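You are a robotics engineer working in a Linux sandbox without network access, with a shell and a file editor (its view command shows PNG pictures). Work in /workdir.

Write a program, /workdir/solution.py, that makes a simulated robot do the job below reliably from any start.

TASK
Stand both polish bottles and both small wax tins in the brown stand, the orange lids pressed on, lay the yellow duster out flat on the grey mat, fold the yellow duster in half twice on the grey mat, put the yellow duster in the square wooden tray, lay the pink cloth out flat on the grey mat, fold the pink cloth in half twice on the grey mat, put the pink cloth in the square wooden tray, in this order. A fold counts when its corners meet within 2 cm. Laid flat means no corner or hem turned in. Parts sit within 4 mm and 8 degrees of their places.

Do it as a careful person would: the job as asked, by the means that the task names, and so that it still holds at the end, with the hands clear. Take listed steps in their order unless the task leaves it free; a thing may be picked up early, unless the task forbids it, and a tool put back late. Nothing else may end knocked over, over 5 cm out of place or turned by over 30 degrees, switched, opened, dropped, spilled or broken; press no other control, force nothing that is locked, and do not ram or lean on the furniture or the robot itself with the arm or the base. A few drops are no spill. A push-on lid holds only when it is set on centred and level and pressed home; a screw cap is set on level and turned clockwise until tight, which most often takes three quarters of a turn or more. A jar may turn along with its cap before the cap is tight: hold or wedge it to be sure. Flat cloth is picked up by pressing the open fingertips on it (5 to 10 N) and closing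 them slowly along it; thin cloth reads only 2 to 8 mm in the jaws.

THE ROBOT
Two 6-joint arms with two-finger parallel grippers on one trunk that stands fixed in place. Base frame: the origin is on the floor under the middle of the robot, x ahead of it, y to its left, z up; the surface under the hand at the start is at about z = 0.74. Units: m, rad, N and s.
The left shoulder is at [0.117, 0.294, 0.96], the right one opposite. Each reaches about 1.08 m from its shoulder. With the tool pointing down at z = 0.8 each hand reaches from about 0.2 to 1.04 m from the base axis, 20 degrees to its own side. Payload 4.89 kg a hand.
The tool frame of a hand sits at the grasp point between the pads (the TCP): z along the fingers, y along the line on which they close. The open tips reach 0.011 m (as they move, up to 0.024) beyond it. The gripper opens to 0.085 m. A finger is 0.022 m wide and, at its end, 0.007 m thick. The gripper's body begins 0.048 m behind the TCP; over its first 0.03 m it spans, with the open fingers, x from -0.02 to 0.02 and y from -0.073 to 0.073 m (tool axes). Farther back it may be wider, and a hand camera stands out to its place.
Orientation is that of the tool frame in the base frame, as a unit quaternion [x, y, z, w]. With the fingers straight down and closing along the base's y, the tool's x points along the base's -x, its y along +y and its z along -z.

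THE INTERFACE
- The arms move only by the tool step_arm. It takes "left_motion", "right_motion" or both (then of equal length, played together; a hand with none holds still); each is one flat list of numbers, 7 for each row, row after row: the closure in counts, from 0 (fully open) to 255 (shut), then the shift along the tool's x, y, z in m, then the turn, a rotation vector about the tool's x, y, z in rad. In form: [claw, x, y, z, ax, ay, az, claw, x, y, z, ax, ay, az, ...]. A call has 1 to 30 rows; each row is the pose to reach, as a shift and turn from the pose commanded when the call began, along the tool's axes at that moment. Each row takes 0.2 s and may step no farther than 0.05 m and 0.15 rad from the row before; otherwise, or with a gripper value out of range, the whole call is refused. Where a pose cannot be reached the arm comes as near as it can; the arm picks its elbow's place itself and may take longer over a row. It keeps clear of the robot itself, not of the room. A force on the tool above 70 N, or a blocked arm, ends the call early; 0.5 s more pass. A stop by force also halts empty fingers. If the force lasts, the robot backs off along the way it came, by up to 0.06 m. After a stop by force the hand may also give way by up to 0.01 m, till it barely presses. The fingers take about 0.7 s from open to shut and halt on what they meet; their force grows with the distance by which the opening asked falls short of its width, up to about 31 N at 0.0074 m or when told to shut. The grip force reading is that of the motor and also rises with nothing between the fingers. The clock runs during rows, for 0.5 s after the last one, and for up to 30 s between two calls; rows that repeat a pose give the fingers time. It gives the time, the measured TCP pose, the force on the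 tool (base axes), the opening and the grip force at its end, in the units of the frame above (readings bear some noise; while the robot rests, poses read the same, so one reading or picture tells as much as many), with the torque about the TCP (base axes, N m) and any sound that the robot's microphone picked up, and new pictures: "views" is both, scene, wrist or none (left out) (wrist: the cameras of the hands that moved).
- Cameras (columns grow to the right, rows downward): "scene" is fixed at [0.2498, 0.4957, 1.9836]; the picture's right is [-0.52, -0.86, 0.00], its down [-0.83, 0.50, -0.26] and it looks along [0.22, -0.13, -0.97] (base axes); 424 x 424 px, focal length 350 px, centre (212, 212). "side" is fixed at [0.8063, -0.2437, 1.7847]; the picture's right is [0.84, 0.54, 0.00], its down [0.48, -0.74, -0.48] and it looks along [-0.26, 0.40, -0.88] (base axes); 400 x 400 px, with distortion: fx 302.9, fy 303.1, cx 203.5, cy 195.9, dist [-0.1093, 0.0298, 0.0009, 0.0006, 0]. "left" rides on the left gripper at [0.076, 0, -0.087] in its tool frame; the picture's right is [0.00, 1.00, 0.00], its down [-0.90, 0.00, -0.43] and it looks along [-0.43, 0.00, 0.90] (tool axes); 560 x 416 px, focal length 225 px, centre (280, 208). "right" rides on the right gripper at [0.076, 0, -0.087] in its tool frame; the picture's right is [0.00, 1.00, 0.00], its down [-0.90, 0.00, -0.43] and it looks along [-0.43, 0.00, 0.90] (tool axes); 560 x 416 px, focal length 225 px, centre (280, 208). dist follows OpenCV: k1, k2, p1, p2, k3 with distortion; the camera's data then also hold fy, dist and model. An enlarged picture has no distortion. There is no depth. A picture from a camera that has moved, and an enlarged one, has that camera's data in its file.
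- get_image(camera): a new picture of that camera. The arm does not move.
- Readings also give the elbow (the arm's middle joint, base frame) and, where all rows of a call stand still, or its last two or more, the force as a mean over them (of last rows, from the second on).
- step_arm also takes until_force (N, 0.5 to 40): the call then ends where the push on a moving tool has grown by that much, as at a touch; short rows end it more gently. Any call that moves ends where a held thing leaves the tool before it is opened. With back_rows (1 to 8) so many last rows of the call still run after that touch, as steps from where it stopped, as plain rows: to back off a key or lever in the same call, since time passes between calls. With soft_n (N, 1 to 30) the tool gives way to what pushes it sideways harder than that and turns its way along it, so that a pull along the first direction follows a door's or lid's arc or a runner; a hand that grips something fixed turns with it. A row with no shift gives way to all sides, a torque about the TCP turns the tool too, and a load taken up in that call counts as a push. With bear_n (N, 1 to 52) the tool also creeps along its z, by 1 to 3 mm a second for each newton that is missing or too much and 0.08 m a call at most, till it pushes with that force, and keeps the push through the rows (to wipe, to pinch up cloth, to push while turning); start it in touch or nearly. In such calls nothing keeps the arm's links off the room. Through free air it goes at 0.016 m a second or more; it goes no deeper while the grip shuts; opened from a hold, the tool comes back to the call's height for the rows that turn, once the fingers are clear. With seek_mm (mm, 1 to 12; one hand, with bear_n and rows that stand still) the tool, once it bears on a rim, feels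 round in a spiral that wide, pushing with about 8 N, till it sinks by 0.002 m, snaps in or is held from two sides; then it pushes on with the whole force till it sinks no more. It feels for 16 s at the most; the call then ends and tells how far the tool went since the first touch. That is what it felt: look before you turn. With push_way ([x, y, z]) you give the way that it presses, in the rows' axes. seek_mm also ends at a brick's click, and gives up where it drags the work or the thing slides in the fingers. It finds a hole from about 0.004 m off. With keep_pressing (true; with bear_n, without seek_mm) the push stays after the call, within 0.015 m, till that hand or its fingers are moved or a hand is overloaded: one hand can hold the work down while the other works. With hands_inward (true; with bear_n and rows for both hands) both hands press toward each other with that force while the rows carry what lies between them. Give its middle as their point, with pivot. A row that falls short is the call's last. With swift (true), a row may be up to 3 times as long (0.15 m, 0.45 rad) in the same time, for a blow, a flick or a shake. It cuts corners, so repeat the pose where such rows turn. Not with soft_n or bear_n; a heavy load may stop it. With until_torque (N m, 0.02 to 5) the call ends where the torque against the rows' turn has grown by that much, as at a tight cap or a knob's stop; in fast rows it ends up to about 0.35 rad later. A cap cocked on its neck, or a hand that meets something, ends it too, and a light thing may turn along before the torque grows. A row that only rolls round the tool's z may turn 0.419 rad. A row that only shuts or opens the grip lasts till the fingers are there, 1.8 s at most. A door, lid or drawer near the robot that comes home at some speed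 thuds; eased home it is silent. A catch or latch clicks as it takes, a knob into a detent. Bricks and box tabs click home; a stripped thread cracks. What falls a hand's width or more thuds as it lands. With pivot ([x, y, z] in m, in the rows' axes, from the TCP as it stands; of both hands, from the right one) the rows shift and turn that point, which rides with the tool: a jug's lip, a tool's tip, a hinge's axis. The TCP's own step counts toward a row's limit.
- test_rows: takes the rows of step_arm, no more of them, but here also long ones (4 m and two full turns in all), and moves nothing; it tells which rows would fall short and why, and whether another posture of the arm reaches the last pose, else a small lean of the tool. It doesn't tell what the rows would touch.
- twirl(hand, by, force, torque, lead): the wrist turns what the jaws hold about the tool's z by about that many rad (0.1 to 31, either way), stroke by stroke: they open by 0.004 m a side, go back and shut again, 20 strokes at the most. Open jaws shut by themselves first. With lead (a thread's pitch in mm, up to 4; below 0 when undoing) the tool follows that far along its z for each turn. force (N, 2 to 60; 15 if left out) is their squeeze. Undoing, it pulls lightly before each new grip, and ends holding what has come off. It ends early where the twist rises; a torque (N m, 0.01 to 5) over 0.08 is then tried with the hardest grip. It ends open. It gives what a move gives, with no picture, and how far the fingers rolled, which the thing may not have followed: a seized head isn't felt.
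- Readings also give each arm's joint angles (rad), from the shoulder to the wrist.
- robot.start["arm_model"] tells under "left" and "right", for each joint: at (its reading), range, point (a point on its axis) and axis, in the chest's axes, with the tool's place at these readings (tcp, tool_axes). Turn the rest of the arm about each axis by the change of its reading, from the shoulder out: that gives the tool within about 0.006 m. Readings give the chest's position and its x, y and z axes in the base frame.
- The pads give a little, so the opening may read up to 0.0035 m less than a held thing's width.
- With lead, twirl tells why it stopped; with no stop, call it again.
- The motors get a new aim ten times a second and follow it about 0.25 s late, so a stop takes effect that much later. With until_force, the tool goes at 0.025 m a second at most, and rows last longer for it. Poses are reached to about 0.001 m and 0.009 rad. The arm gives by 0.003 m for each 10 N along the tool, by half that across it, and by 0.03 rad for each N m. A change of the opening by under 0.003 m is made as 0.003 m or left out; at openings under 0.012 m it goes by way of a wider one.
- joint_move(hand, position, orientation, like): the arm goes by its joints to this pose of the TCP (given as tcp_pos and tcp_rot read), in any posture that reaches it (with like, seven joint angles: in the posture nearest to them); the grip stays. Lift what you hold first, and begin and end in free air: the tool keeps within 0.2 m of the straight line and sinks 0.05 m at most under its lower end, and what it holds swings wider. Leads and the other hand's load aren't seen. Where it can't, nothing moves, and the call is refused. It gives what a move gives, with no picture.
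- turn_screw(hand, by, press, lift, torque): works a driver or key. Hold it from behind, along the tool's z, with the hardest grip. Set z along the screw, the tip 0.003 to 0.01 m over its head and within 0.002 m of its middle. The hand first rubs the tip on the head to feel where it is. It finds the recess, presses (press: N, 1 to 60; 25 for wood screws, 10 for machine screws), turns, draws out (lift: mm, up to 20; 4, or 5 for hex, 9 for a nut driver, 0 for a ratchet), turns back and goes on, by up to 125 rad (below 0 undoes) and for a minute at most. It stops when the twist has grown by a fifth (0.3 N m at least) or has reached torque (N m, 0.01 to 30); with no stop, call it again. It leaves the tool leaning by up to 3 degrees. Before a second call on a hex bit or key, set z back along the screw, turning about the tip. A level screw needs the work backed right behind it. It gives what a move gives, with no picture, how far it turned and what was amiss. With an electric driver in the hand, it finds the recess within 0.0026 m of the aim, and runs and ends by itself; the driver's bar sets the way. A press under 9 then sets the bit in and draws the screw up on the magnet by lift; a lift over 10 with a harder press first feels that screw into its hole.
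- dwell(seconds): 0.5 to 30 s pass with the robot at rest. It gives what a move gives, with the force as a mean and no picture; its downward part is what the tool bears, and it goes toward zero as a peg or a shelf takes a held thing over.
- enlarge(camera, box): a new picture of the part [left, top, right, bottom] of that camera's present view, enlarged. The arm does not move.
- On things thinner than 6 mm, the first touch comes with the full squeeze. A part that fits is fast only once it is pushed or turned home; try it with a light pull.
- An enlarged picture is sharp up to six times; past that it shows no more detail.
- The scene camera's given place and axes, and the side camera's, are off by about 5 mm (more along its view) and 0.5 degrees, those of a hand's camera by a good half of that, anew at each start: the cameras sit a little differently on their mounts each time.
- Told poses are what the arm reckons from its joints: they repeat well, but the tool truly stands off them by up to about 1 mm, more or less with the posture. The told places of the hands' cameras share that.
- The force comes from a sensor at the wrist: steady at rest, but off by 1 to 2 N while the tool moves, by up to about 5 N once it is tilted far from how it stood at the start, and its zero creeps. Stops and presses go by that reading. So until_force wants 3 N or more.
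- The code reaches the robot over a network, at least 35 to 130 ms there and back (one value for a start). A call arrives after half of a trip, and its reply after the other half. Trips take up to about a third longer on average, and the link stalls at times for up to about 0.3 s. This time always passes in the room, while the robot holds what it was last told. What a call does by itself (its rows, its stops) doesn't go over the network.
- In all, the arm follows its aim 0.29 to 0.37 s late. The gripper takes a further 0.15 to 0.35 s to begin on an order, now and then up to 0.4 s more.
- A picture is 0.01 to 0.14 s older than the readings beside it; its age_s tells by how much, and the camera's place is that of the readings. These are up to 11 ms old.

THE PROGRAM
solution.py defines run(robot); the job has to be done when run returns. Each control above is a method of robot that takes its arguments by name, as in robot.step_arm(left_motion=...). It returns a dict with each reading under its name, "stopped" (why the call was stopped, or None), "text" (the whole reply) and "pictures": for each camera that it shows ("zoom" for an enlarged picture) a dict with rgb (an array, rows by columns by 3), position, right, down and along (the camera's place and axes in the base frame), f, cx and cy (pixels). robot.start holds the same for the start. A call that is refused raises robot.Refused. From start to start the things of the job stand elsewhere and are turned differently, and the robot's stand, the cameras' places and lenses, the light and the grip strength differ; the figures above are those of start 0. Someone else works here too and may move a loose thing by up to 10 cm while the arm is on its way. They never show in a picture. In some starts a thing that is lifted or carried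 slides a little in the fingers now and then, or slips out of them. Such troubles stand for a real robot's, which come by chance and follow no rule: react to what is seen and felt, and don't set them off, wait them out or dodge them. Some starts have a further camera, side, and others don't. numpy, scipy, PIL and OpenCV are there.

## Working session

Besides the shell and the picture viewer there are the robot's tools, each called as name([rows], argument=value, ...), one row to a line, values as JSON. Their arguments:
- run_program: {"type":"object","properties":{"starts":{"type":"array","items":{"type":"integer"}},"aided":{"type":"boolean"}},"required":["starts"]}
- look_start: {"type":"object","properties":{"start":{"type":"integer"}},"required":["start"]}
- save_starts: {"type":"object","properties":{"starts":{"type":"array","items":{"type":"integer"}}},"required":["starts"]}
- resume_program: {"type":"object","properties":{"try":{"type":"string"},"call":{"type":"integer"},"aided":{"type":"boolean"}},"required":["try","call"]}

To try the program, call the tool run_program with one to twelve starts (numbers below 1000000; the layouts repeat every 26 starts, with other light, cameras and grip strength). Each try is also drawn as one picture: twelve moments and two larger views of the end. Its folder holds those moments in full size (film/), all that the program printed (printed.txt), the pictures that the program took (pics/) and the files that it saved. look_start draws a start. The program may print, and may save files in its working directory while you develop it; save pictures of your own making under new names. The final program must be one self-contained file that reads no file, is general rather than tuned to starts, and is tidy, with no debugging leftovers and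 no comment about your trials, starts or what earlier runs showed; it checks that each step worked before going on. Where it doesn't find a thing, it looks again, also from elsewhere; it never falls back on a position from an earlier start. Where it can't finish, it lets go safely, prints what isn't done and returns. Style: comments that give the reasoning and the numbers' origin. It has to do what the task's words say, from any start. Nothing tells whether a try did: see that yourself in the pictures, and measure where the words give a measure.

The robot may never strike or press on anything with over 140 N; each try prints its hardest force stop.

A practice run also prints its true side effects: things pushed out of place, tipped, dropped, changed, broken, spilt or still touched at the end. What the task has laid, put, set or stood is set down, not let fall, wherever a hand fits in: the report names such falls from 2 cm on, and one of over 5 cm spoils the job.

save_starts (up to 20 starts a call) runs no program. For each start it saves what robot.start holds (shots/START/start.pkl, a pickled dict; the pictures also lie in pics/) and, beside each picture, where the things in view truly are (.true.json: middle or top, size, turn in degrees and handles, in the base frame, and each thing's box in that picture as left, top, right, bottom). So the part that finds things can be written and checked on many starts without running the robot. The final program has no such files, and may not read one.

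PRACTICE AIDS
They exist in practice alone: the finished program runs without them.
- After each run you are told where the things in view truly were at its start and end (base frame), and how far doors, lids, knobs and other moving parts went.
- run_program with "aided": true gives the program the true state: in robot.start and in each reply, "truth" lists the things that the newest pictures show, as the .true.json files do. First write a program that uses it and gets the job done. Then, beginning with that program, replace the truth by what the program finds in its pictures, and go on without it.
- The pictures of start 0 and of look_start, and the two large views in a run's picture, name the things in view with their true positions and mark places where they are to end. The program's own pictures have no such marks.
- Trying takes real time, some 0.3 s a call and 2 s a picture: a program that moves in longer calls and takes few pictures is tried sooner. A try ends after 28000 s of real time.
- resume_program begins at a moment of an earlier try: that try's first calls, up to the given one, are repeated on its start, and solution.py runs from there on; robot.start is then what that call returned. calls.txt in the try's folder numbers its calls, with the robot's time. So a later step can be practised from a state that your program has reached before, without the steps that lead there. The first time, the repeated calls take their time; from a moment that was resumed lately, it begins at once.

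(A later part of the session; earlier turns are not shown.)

View /workdir/tmp/m.png

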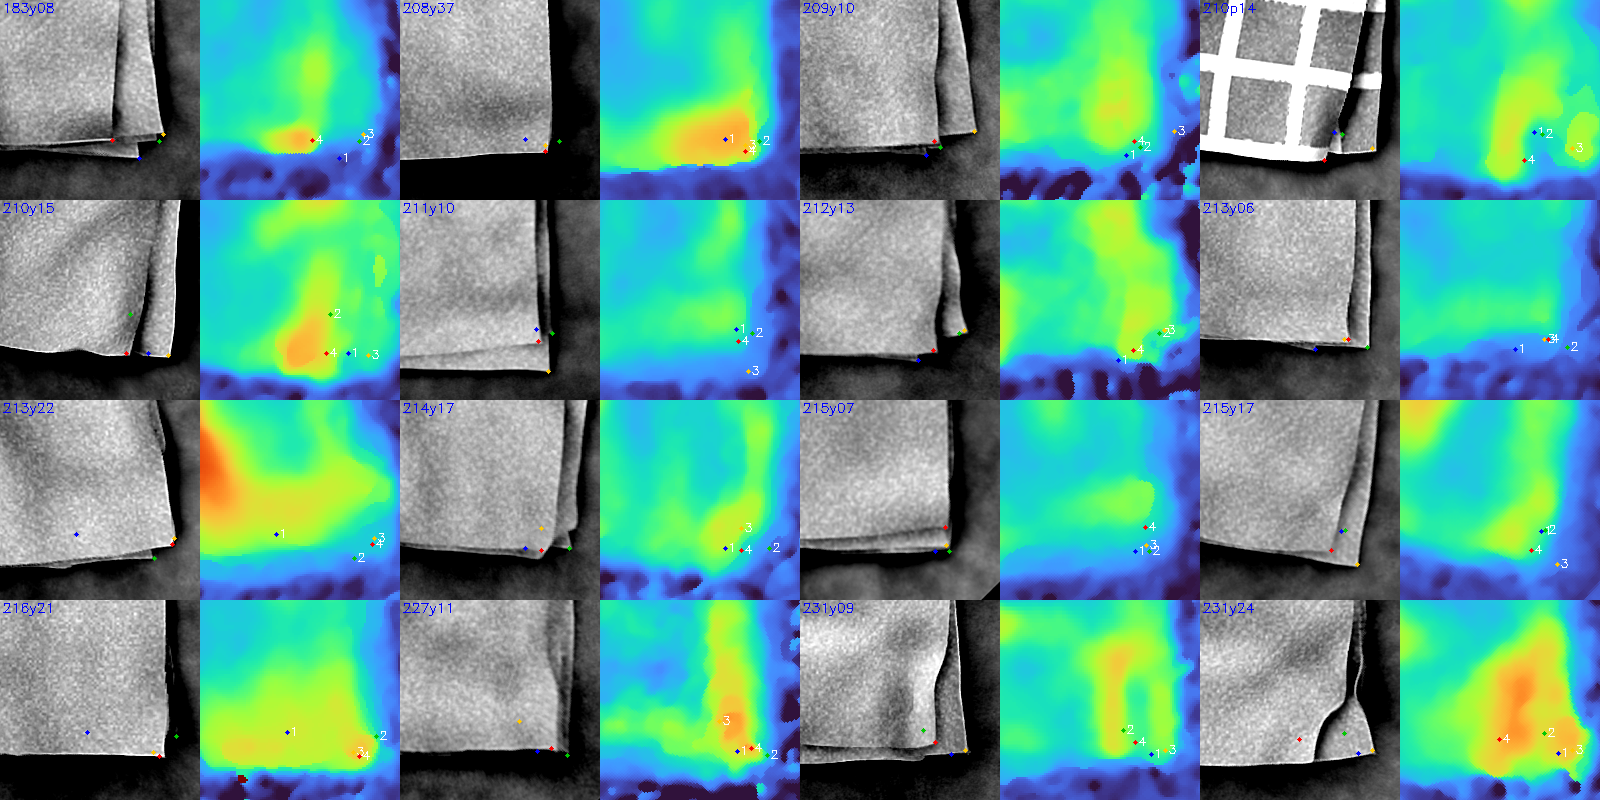

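```bash
cd /workdir; wc -l src/*; cat src/60_cloth*
```

```text
    74 src/00_head.py
   172 src/10_arms.py
   186 src/20_camera.py
   276 src/30_rig.py
   339 src/40_parts.py
   304 src/50_scan.py
   325 src/55_hands.py
   706 src/60_cloth.py
    45 src/90_run.py
  2427 total


# ---------------------------------------------------------------------------------------------
# The tray
# ---------------------------------------------------------------------------------------------
TRAY_HALF = np.array([0.125, 0.1225])
TRAY_FLOOR, TRAY_RIM = TABLE_Z + 0.007, TABLE_Z + 0.035


class Tray:
    def __init__(self, rig):
        self.rig = rig
        self.middle, self.along = rig.mat + [0.18, -0.4], None      # where to look first
        self.level = TRAY_FLOOR     # on which the next cloth comes to lie

    def find(self):
        rig = self.rig
        for shift in ((0, 0), (0, 0), (-0.12, 0), (0, 0.15), (0, 0), (0, 0)):
            centre = self.middle + shift
            rig.travel({LEFT: rig.park(LEFT), RIGHT: rig.vantage(RIGHT, centre, 0.42, heading(RIGHT, centre))}, JAW, hold=2)
            if self.seen_in(rig.look_at(RIGHT, centre, 0.24, TRAY_RIM), centre) and dist(self.middle, centre) < 0.05:
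                return
        raise Trouble('the tray was not found')

    def seen_in(self, view, near):
        """Takes the tray's place from its wooden rim in a view of the right hand, if it shows."""
        red, blue, _ = view.chroma(self.rig.grey[RIGHT])
        grid = Grid(near, 0.26, 0.002)
        found = find_box(grid, grid.draw(view, (red > 0.04) * (blue < -0.17) * view.free(), TRAY_RIM), TRAY_HALF, 0.007)
        if found:
            self.middle, self.along = found
            self.rig.keep_clear_of('tray', self.middle, self.along, TRAY_HALF, TRAY_RIM)
        return bool(found)

    def depth(self, points):
        """How far points lie within the tray's outer edge; below 0 outside it."""
        local = (np.asarray(points) - self.middle) @ np.array([self.along, across(self.along)]).T
        return (TRAY_HALF - np.abs(local)).min(axis=-1)

    @contextmanager
    def entered(self):
        """For moves that are laid out to pass over its rim."""
        self.rig.boxes.pop('tray')
        try:
            yield
        finally:
            self.rig.keep_clear_of('tray', self.middle, self.along, TRAY_HALF, TRAY_RIM)


# ---------------------------------------------------------------------------------------------
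# One cloth, from its heap to the tray
# ---------------------------------------------------------------------------------------------
HEAP, FLAT, STRIP, PACKET = range(4)
STAGES = ('not laid flat', 'not folded', 'folded only once', 'not in the tray')
INSET_GRIP = 0.014      # a finger is 22 mm wide, so this far from a corner it is wholly on the hem


def doubt(excess, scale):
    """1 while a measure keeps within its limit, falling off as it exceeds it."""
    return float(np.exp(-(max(excess, 0) / scale) ** 2))


def harm(curl):
    """What a curled corner does to a fold if it ends on top: from 15 mm on, enough to spoil it."""
    return (max(curl - 0.007, 0) / 0.007) ** 2


def cleanness(scan, grip):
    """How likely the inner finger is to meet a single layer there, and the outer one bare ground."""
    def spots(runs):
        return np.array([grip.xy + s * grip.inward + t * across(grip.inward) for s in runs for t in (-0.009, 0, 0.009)])

    inner, outer = spots(np.linspace(-0.004, 0.024, 7)), spots((-0.024, -0.018))
    on_cloth = scan.grid.read(scan.mask, inner)
    if on_cloth.mean() < 0.6:
        return 0.0
    low = doubt(np.percentile(scan.grid.read(scan.height, inner)[on_cloth], 85) - 0.006, 0.008)
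    return (0.15 + 0.85 * low) * (1 - 0.7 * scan.grid.read(scan.mask, outer).mean())


def rank_pairs(scan, hung_from):
    """Pairs of grips for two hands, as (worth, grip, grip, whether they span a whole hem).

    Hung from two neighbouring corners the cloth falls flat. Hung from any fair length of one
    hem it shows the opposite hem with both its corners. Two tips at random only spread it a little.
    A hem lies lower than a fold; also, folds run toward the place that the cloth last hung from.
    """
    count = len(scan.outline)
    tips = {corner.index: corner for corner in scan.corners}
    spots = sorted(set(tips) | {i for i in range(0, count, 5) if all(abs(wrap(i - k, count)) > 7 for k in tips)})

    def grip_at(index, sense):
        """For a hem that runs on from here along the outline (sense 1) or against it."""
        if index not in tips:
            return edge_grip(scan.outline[index], scan.inward[index])
        arm = tips[index].arms[sense < 0]
        return edge_grip(tips[index].xy + INSET_GRIP / np.tan(min(tips[index].angle, np.pi / 2) / 2) * arm, sense * across(arm))

    grips = {(i, sense): grip_at(i, sense) for i in spots for sense in (1, -1)}
    clean = {key: cleanness(scan, grip) for key, grip in grips.items()}
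    pairs = []
    for a, b in itertools.permutations(spots, 2):
        steps, span = (b - a) % count, dist(grips[a, 1].xy, grips[b, -1].xy)
        if not 0.09 < span < LONG or steps > count / 2:
            continue
        along = unit(scan.outline[b] - scan.outline[a])
        bow = (scan.stretch(a, steps) - scan.outline[a]) @ across(along)
        low = doubt(np.mean(scan.stretch(a, steps, scan.rim) > 0.0065) - 0.2, 0.3)
        ray = (scan.outline[a] + scan.outline[b]) / 2 - hung_from
        if np.linalg.norm(ray) > 0.15 and unit(ray) @ across(along) < -0.55:
            low = max(low, 0.6)
        # An outward bulge hides a corner; an inward one may be just a pleat in the hem.
        one_hem = low * doubt(-bow.min() - 0.012, 0.018) * doubt(bow.max() - 0.015, 0.03)
        merits = [tips[i].merit if i in tips else 0 for i in (a, b)]
        both = merits[0] * merits[1]
        between = any(c.merit > 0.4 and 0 < (c.index - a) % count < steps for c in scan.corners)
        whole = both * max(one_hem, 0.0 if between else 0.55)
        part = (1 - both) * max(one_hem, 0.25 * (a in tips and b in tips)) * (span + 0.1 * sum(merits))
        single = clean[a, 1] * clean[b, -1]
        pairs.append((whole * single ** 0.5 + part * single ** 0.2, grips[a, 1], grips[b, -1], whole > 0.3))
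    return pairs


class Cloth:
    def __init__(self, rig, hands, tray, fabric):
        self.rig, self.hands, self.tray, self.fabric = rig, hands, tray, fabric
        self.place = rig.mat + [-0.03, 0.42]    # where to look first: the bench left of the mat
        # Places for the flat, the halved and the quartered cloth that both arms reach with ease.
        self.site = self.near((0.55, 0), LONG / 2 + 0.04)
        self.strip_site = self.near((0.62, 0), (0.17, 0.11))
        self.packet_site = self.near((0.58, 0), 0.11)
        self.hung_from = self.place
        self.hangs_by_one = 0       # in a row
        self.missed = []            # grips that have failed on the cloth as it lies now
        self.dragged, self.ironed = [], []      # the flaws treated since it was last laid down
        self.repairs, self.slid = 0, False      # since then
        self.hangs_in_vain = 0      # of a cloth that lay open already
        # Directions from the folded cloth's middle, which turn along with it.
        self.open_sides = []        # for each fold, to the free hems
        self.curls = []             # to the corners of the strip's upper layer, with their curl
        self.shifts, self.misfits = 0, []       # since the last fold; the misfit before each drag
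        self.refolds = 0
        self.stage = HEAP
        self.count = 0; V['name'] = fabric.name; self.truth = None  # dev

    def run(self, deadline):
        """Each round looks at the cloth and takes it a stage on, or back to the start if it lies badly."""
        self.locate()
        setbacks = 0    # in a row
        while time.time() < deadline and setbacks < 20:
            try:
                if self.advance(self.scan()):
                    return
                setbacks = 0
            except Trouble as trouble:
                note('TROUBLE', trouble)  # dev
                setbacks += 1
                if setbacks % 5 == 0:
                    self.stage = HEAP
                self.hands.let_go(self.site)
        raise Trouble('the %s is %s' % (self.fabric.name, STAGES[self.stage]))

    def advance(self, scan):
        """Takes the step that the cloth's state calls for. True once it lies folded in the tray."""
        V['peek'] = self.stage > FLAT  # dev
        if self.tray.depth(scan.outline).max() > 0:
            if self.is_stowed(scan):
                return True
            self.take_out(scan)
        elif self.stage >= STRIP and self.is_packet(scan):
            self.stage = PACKET
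            self.finish(scan)
        elif self.stage in (FLAT, STRIP) and self.is_strip(scan):
            self.stage = STRIP
            self.fold_again(scan)
        elif self.is_flat(scan):
            self.fold_once(scan)
        elif self.open_sides and scan.area < 0.6 * SHORT * LONG:
            self.unfold(scan)
        else:
            self.stage = HEAP
            self.flatten(scan)
        return False

    def near(self, wish, margin):
        """The place, that far inside the mat, which is nearest to the one wished for."""
        return np.clip(wish, self.rig.mat - MAT_HALF + margin, self.rig.mat + MAT_HALF - margin)

    # ----- seeing

    def locate(self):
        """Finds the cloth in a wide view, trying further places if it is not where it was left."""
        rig = self.rig
        bench = Grid(rig.mat + BENCH.mean(axis=0), (BENCH[1] - BENCH[0]) / 2 + [0.05, 0], 0.004)
        for centre in (self.place, rig.mat, rig.mat + [-0.1, 0.35], rig.mat + [0.1, 0.3], rig.mat + [0, -0.35]):
            hand = self.watcher(centre)
            rig.travel({hand: rig.vantage(hand, centre, 0.55, heading(hand, centre))}, JAW, hold=1)
            view = rig.look(hand)
            colour = bench.draw(view, self.fabric.colour(*view.chroma(rig.grey[hand])) * view.free(), MAT_Z + 0.01)
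            if (colour > 0.5).sum() * bench.cell ** 2 > 0.006:      # a tight heap covers twice that
                self.place = bench.points()[largest_patch(colour > 0.5)[0]].mean(axis=0)
                return
        raise Trouble('the %s was not found' % self.fabric.name)

    def watcher(self, xy):
        """The hand that looks at this place; the other one is sent out of the way."""
        hand, other = HANDS if xy[1] > self.rig.mat[1] - MAT_HALF[1] else HANDS[::-1]
        if dist(self.rig.pose(other)[:3], self.rig.park(other)[:3]) > 0.01:
            self.rig.travel({other: self.rig.park(other)}, JAW)
        return hand

    def frame(self, hand):
        """The middle and half the size of a box round the cloth, from where the hand stands."""
        view, grid = self.rig.look(hand), Grid(self.place, 0.36, 0.003)
        colour = grid.draw(view, self.fabric.colour(*view.chroma(self.rig.grey[hand])) * view.free(), MAT_Z + 0.005)
        outline = grid.xy(largest_patch((colour > 0.5) & self.rig.on_bench(grid.points(), 0.05))[1])
        return (outline.max(axis=0) + outline.min(axis=0)) / 2, np.ptp(outline, axis=0) / 2 + 0.025

    def views(self, hand):
        """Four views, a quarter of their height apart, give the heights to about a millimetre."""
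        rig, views, half = self.rig, [], None
        for _ in range(3):
            rig.travel({hand: rig.vantage(hand, self.place, 0.5, 0.0, (0, min(0, rig.corner[1] - 0.3 - self.place[1]) - 0.07))}, JAW, hold=2)
            centre, half = self.frame(hand)
            moved, self.place = dist(centre, self.place), centre
            if moved < 0.07:
                break
        height = np.clip(3.3 * half.max(), 0.36, 0.5)
        aside = min(0, rig.corner[1] - 0.3 - self.place[1])     # room for the arm by the wall
        farthest = rig.vantage(hand, self.place, height, 0.0, (0.12 * height, aside))
        for k, step in enumerate(0.14 * height * np.array([(-0.85, -1), (-1.85, 0), (-0.85, 1), (0, 0)])):
            goal = within_reach(hand, shifted(farthest, step))
            if rig.clearance({hand: goal}) > 0.005:
                if k or dist(goal[:3], rig.pose(hand)[:3]) > 0.03:
                    rig.travel({hand: goal}, JAW, hold=2)
                views.append(rig.look_at(hand, self.place, half + 0.01))
        if len(views) < 2:
            raise Trouble('no two views are to be had')
        return views, half

    def scan(self):
        for _ in range(3):
            with suppress(Trouble):
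                hand = self.watcher(self.place)
                views, half = self.views(hand)
                floor = TRAY_FLOOR if self.tray.depth(self.place) > 0 else MAT_Z
                scan = Scan(views, self.rig.grey[hand], self.fabric, self.place, half + 0.025, floor)
                # Cut off by the frame, it has been moved between the views.
                if np.all(np.abs(scan.outline - self.place) < half - 0.004) and scan.area > 0.006:
                    self.place = scan.middle
                    self.record(scan, hand)  # dev
                    return scan
                note('  badscan', half, np.abs(scan.outline - self.place).max(axis=0), scan.area)  # dev
            self.locate()
        raise Trouble('the %s could not be made out' % self.fabric.name)

    def record(self, scan, hand):  # dev
        rig = self.rig  # dev
        self.truth = t = next((t for t in rig.truth or [] if t['name'] == self.fabric.name), None)  # dev
        self.count += 1; V['tag'] = '%s%02d' % (self.fabric.name[0], self.count)  # dev
        pickle.dump(dict(views=[v.picture for v in scan.views], mount=rig.mount[hand], grey=rig.grey[hand], centre=scan.grid.origin + np.array(scan.grid.size) / 2000, half=np.array(scan.grid.size) / 2000, truth=t, name=self.fabric.name, mat=rig.mat, hung=self.hung_from, stage=self.stage, open_sides=self.open_sides, open_side=(self.open_sides or [None])[-1], floor=TRAY_FLOOR if self.tray.depth(self.place) > 0 else MAT_Z), open('scan_%s%02d.pkl' % (self.fabric.name[0], self.count), 'wb'))  # dev
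        self.errors = None  # dev
        if t:  # dev
            c = np.array(t['own_corners']); d = np.linalg.norm(c[:, None] - c, axis=2)  # dev
            self.errors = (min(max(d[0, 1], d[2, 3]), max(d[1, 2], d[0, 3])), d.max())  # dev
        note('scan', self.fabric.name[0], self.count, rig.state['time'], round(time.time() - _T0), 'area %.4f' % scan.area, t and 'open %.2f e1 %.0f e2 %.0f' % (t['lies_open'], self.errors[0] * 1000, self.errors[1] * 1000), [round(c.merit, 2) for c in scan.corners], t and t['own_corners'])  # dev
        self.show(scan)  # dev

    def show(self, scan, plan=None):  # dev
        cv2.imwrite('scan_%s%02d.png' % (self.fabric.name[0], self.count), scan.picture(self.truth, [(g.xy, g.inward * max(g.gap, 0.01) / 2) for g in (plan.grips.values() if plan else ())]))  # dev

    # ----- spreading

    def line(self, curve, pull, middle):
        """Where to let the cloth hang so that the middle of the hands' way comes near that place. All
< truncated lines 287-473 >
...  self.marks = getattr(self, 'marks', []) + list(plan.grips.values())  # dev
                self.hands.iron(plan)
                done.append(flaw)
        self.show(sheet.scan, Plan(dict(enumerate(getattr(self, 'marks', []))), 0, 0, 0, 0)); self.marks = []  # dev
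        self.ironed += done
        return bool(done)

    def bring_near(self, scan):
        """Slides the cloth to the site, well on the mat and within reach of both hands."""
        note('NUDGE', (self.site - scan.middle).round(3))  # dev
        if dist(scan.middle, self.site) < 0.015 or not self.slide(scan, self.site - scan.middle):
            self.spread(scan)

    # ----- folding

    def is_strip(self, scan):
        """Halved, the cloth is 157 mm wide at both ends; an offset of its layers adds half of itself."""
        free = scan.side(self.open_sides[0])
        return (0.45 < scan.area / (SHORT * LONG) < 0.56 and scan.hems[free].length > 0.275
                and all(0.149 < scan.breadth(free, end) < 0.165 for end in scan.hems[free].ends)
                and all(dist(scan.tips[k].xy, scan.hems[k].ends[0]) < 0.017 for k in (free, free - 3)))

    def is_packet(self, scan):
        return len(self.open_sides) == 2 and 0.21 < scan.area / (SHORT * LONG) < 0.3

    def misfit(self, scan):
        """An estimate of how far apart the four corners of the quartered cloth lie.

        Only the outermost one can be seen. But cloth that one layer lacks at the open corner shows
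        in another, which makes the whole larger than 157 by 147 mm, or in a bulge. The weights are
        a fit to measured corners.
        """
        first, second = (scan.side(side) for side in self.open_sides)
        k = first if (first - second) % 4 == 1 else second
        corner = scan.hems[k].ends[0]
        sizes = np.array([scan.breadth(first, corner), scan.breadth(second, corner)])
        level = np.median(scan.height[scan.mask])
        signs = [*(sizes - [0.157, 0.147]), *([0.153, 0.144] - sizes), scan.tips[k].short - 0.002,
                 scan.peak(corner, 0.04) - level - 0.002, scan.peak(scan.middle, 0.2) - level - 0.004]
        note('  misfit', (np.array(signs) * 1000).round(1).tolist(), round(11.5 + 1000 * np.maximum(signs, 0) @ [0.6, 0.8, 1.2, 1.2, 0.4, 0.2, 0.8], 1))  # dev
        return 0.0115 + np.maximum(signs, 0) @ [0.6, 0.8, 1.2, 1.2, 0.4, 0.2, 0.8]

    def tolerance(self):
        """The estimate is good to some 5 mm. It is trusted further the more often it has said no."""
        return 0.018 + 0.001 * self.refolds

    def is_stowed(self, scan):
        return (self.stage == PACKET and self.is_packet(scan) and self.tray.depth(scan.outline).min() > 0.002
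                and self.misfit(scan) < self.tolerance() + 0.004)

    def halving(self, grips, length, wish, handicap):
        """The best way to hang the cloth by pleats on its middle line, so that its halves of this
        length hang level, and to lay it down on the mat, if possible at the place wished for.

        Bent from hanging to lying, each layer would gain 6 mm on the one below. Fingers that point
        backward bend it the other way first, which makes up for that, but takes much room.
        """
        width, curve = dist(*(grip.xy for grip in grips)), lay_curve(length, 0.1)

        def options(tip):
            for pull in way(np.array([2, 3, 4, 6]) * np.pi / 4).T:
                margin = (LONG / 4 + 0.015) * np.abs(pull) + (width / 2 + 0.035) * np.abs(across(pull))
                sites = {tuple(self.near(wish + shift, margin)) for shift in itertools.product((-0.1, -0.05, 0, 0.05), (0, 0.08))}
                for site, order in itertools.product(sorted(sites), (grips, grips[::-1])):
                    line = self.line(curve, pull, site + (length / 2 - 0.13) * pull)
                    for more, plan in self.hands.hangs(dict(zip(HANDS, order)), curve, width, line, pull, tip):
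                        plan.tip = tip  # dev
                        yield more + 3 * dist(site, wish) + handicap(plan), plan

        return next(filter(None, (self.hands.easiest(options(tip)) for tip in (1.1, 0.85, 0.6, 0.0))), None)

    def fold_once(self, scan):
        """Both hands pinch up the middles of the long hems, which leaves the wider strip. It is best
        laid down sideways, since the second fold needs it lying lengthwise.

        The half that leads comes to lie below. Of the other one, the far corner will end on top.
        """
        k = int(scan.hems[1].length + scan.hems[3].length > scan.hems[0].length + scan.hems[2].length)
        grips = [Grip(hem.at(hem.length / 2) + INSET_GRIP * hem.inward, hem.along, 0.046, pleat=PLEAT) for hem in scan.hems[k::2]]
        curls = [(tip.xy - scan.middle, tip.curl) for tip in scan.tips]

        def handicap(plan):
            upper = sorted((turned(side, plan.turn)[0], harm(curl)) for side, curl in curls if not plan.leads(side))
            harms = [value for _, value in upper]
            return 2 * min(harms) + (min(harms[-1] - min(harms), 1) if abs(plan.pull[0]) < 0.1 else 1.5)

        plan = self.on_mat(scan.outline, 0.004) and self.halving(grips, LONG / 2 - 0.018, self.strip_site, handicap)
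        if not plan or (dist(scan.middle, self.site) > 0.06 and max(np.hypot(*q[4:]) for q in plan.starts.values()) > 0.3):
            return self.bring_near(scan)
        self.stage, self.open_sides = FLAT, []
        self.curls = [(side, curl) for side, curl in curls if not plan.leads(side)]
        note('FOLD1', 'tip', plan.tip, 'curls', [round(c * 1000) for _, c in curls], 'upper', [round(c * 1000) for _, c in self.curls], plan.pull.round(2), round(plan.turn, 2), [q[4:].round(2) for q in plan.starts.values()])  # dev
        self.hang(scan, plan)

    def fold_again(self, scan):
        """The same across the strip, with the hands abreast: only so is there room for them 10 cm apart.

        A pleat of two layers that is crushed squeezes the inner one out by 2 to 3 cm. So this one is
        gathered in two strokes, till its crown stands above the pads, which are 38 mm long.
        """
        free = scan.side(self.open_sides[0])
        grips = [Grip(hem.at(hem.length / 2) + inset * hem.inward, hem.along, 0.08, least=FOUR_LAYERS, hump=0.05)
                 for hem, inset in ((scan.hems[free], 0.02), (scan.hems[free - 2], 0.028))]
        length = (scan.hems[free].length - grips[0].gap - grips[0].hump) / 2
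        least = min(harm(curl) for _, curl in self.curls)

        def plan_at(site, turn):
            """The fold as it would be with the strip put there, and its curl's harm beyond the least."""
            def on_top(plan):
                return min((plan.leads(turned(side, turn)), harm(curl)) for side, curl in self.curls)[1] - least

            moved = [replace(grip, xy=site + turned(grip.xy - scan.middle, turn), inward=turned(grip.inward, turn)) for grip in grips]
            plan = self.halving(moved, length, self.packet_site, lambda plan: 2 * on_top(plan))
            return plan, on_top(plan) if plan else np.inf

        plan, excess = plan_at(scan.middle, 0.0)
        if excess > 0.5 and (self.shifts < 2 or not plan):
            lengthwise = wrap(np.pi / 2 - bearing(scan.hems[free].inward), np.pi)
            turns = sorted((lengthwise, lengthwise - np.pi * np.sign(lengthwise)), key=lambda turn: 0.15 * abs(turn) + max(
                (turned(side, turn)[0], harm(curl)) for side, curl in self.curls)[1])
            sites = [self.near(self.strip_site + step, (0.16, 0.09)) for step in ((0, -0.02), (-0.04, -0.02), (0.04, -0.02), (0, 0.05))]
            for turn, site in itertools.product(turns, sites[self.shifts % 4:] + sites[:self.shifts % 4]):
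                if plan_at(site, turn)[1] < excess - 0.3 and self.place_anew(scan, site, turn):
                    return
        if not plan:
            raise Trouble('no second fold is within reach')
        note('FOLD2', 'tip', plan.tip, 'excess', round(excess, 1), plan.pull.round(2), round(plan.turn, 2), [q[4:].round(2) for q in plan.starts.values()])  # dev
        self.hang(scan, plan)
        self.place += grips[0].hump * plan.pull

    def place_anew(self, scan, goal, turn):
        """Turns and slides the folded cloth under two fingertips; its layers cling and go as one.
        False if that is out of reach."""
        plan = self.hands.easiest(option for k in range(8) for option in self.hands.slides(
            Grip(scan.middle, way(k * np.pi / 8), 0.07, 5), goal - scan.middle, turn))
        if plan:
            note('SHIFT', list(plan.starts), (goal - scan.middle).round(3), round(turn, 2))  # dev
            self.show(scan, plan)  # dev
            self.shifts += 1
            self.hands.drag(plan)
            self.place = goal
            self.turn_marks(turn)
        return bool(plan)

    # ----- putting it away

    def finish(self, scan):
        """Draws the quartered cloth by its second fold to the mat's edge before the tray, which
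        pulls its layers taut. If its corners meet then, it is drawn on over the rim: hung up and
        laid down again, its layers would shift."""
        misfit = self.misfit(scan)
        good = bool(self.misfits) and misfit < self.tolerance() and self.on_mat(scan.outline, -0.01)
        hopeful = not self.misfits or (len(self.misfits) < 3 and misfit < self.misfits[-1] - 0.002)
        if len(self.missed) > 2 or self.shifts > 6 or not (good or hopeful):
            return self.unfold(scan)
        tray = self.tray
        tray.find()
        ridge = scan.hems[scan.side(-self.open_sides[1])]
        pull = max(way(bearing(tray.along) + np.arange(4) * np.pi / 2).T, key=lambda axis: -axis[1])
        # At the end of the arms' reach the cloth keeps to the tray's near side.
        stretch = min(dist(SHOULDER[hand][:2], tray.middle - 0.2 * pull) for hand in HANDS) - 0.9
        lane = tray.middle - np.clip(stretch, 0, 0.018) * across(pull)
        start = self.near(tray.middle - 0.27 * pull - np.clip(stretch, 0, 0.04) * across(pull), 0.095)
        turn = wrap(bearing(pull) - bearing(-ridge.inward))
        ahead, aside = turned(start - scan.middle, -bearing(pull))
        if good and abs(turn) < 0.15 and abs(ahead) < 0.05 and abs(aside) < 0.02:
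            note('STOW')  # dev
            self.stow(scan, ridge, lane, pull, turn)
        elif not good and abs(turn) < 0.25 and 0.06 < ahead < 0.25 and abs(aside) < 0.3 * ahead:
            note('ALIGN')  # dev
            # The fingers hold the cloth 47 mm ahead of its middle.
            self.trail(scan, ridge, [(start + (0.047 - run) * pull, MAT_Z + z) for run, z in (
                (0.7 * ahead, 0.04), (0.03, 0.04), (0, RELEASE_Z))], pull, turn)
            self.misfits.append(misfit)
            self.place = start
        elif not any(self.place_anew(scan, start - (0 if good else run) * pull, turn) for run in (0.11, 0.08)):
            raise Trouble('the folded %s is out of reach' % self.fabric.name)

    def stow(self, scan, ridge, lane, pull, turn):
        """The fingertips pass 17 mm over the rim. The first cloth is drawn on till the open fingers
        are 8 mm short of the far wall. The second is laid down as soon as it is in, so that it is
        not dragged over the first."""
        high, low = TRAY_RIM + 0.017, self.tray.level + RELEASE_Z
        if self.tray.level == TRAY_FLOOR:
            curve = [(-0.14, high), (0, high), (0.05, high - 0.005), (0.078, low)]
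        else:
            curve = [(-0.14, high), (-0.09, high + 0.005), (-0.03, high + 0.03), (0.005, high + 0.025), (0.035, low)]
        with self.tray.entered():
            self.trail(scan, ridge, [(lane + run * pull, z) for run, z in curve], pull, turn)
        self.place = self.hung_from = self.tray.middle

    def trail(self, scan, ridge, points, pull, turn):
        """Draws the cloth by its second fold through the points. Pinched 26 mm deep, the fold stands up in
        the jaws with all four layers: 8 mm less catches the outer layer alone, 8 mm more bunches them."""
        grip = edge_grip(ridge.at(ridge.length / 2), ridge.inward, 0.026 + 0.003 * len(self.missed), tilt=-0.08, least=FOUR_LAYERS)

        def options():
            for hand in HANDS:
                for start in self.hands.pinch_poses(hand, grip):
                    path = [pose(xy, z, start[3] + turn) for xy, z in points]
                    yield 0, Plan({hand: grip}, {hand: start}, {hand: path[:-1]}, {hand: path[-1:]}, pull, turn)

        plan = self.hands.easiest(options())
        if not plan:
            raise Trouble('the way to the tray is out of reach')
        self.pinch(scan, plan)
        self.turn_marks(turn)
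        self.hands.go(plan.up, 0.012)
        self.hands.go(plan.down, 0.005, until_force=6)
        self.hands.release(plan)

    # ----- starting over

    def unfold(self, scan):
        """Takes a strip by both corners of its upper layer, and anything else by one of them."""
        self.refolds += self.stage == PACKET
        self.stage = HEAP
        free = scan.hems[scan.side(self.open_sides[0])]
        note('UNFOLD', round(free.length, 3))  # dev
        grips = [self.adapted(edge_grip(free.at(run), free.inward, BLADE + 0.005), True) for run in (0.02, free.length - 0.02)]
        plan = free.length > 0.25 and len(self.missed) < 4 and self.hands.easiest(
            (handicap + 1.5 * plan.leads(free.inward), plan)
            for handicap, plan in self.hangs_by_two(grips, LONG - BLADE, dist(grips[0].xy, grips[1].xy)))
        if plan:
            return self.hang(scan, plan)
        corner = scan.outline[np.argmax(scan.outline @ (sum(self.open_sides) + 0.1 * self.hands.chance.normal(size=2)))]
        self.spread_by_one(scan, self.top_grips(corner + 0.04 * unit(scan.middle - corner), scan.middle) + self.single_grips(scan))

    def top_grips(self, spot, middle):
        """Light pinches from above, for the uppermost layer alone; firmer after each miss."""
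        return [Grip(spot, turned(unit(middle - spot), angle), 0.048, min(4 + len(self.missed), 9),
                     most=FOUR_LAYERS if len(self.missed) < 2 else JAW) for angle in np.array([0, 1, -1, 2]) * np.pi / 4]

    def take_out(self, scan):
        """Brings the cloth back from the tray or its rim, by a pinch that keeps 45 mm off the rim."""
        self.refolds += self.stage == PACKET
        self.stage = HEAP
        note('TAKEOUT')  # dev
        self.tray.find()
        inside = cv2.erode(scan.mask.astype(np.uint8), np.ones((25, 25), np.uint8)) > 0
        spots = scan.grid.points()[inside if inside.any() else scan.mask]
        aim = scan.middle + 0.05 * sum(self.open_sides) + 0.008 * self.hands.chance.normal(size=2)
        spot = spots[np.argmin(np.linalg.norm(spots - aim, axis=1) + 20 * np.maximum(0.045 - np.abs(self.tray.depth(spots) - 0.004), 0))]
        with self.tray.entered():
            self.spread_by_one(scan, self.top_grips(spot, scan.middle))
```

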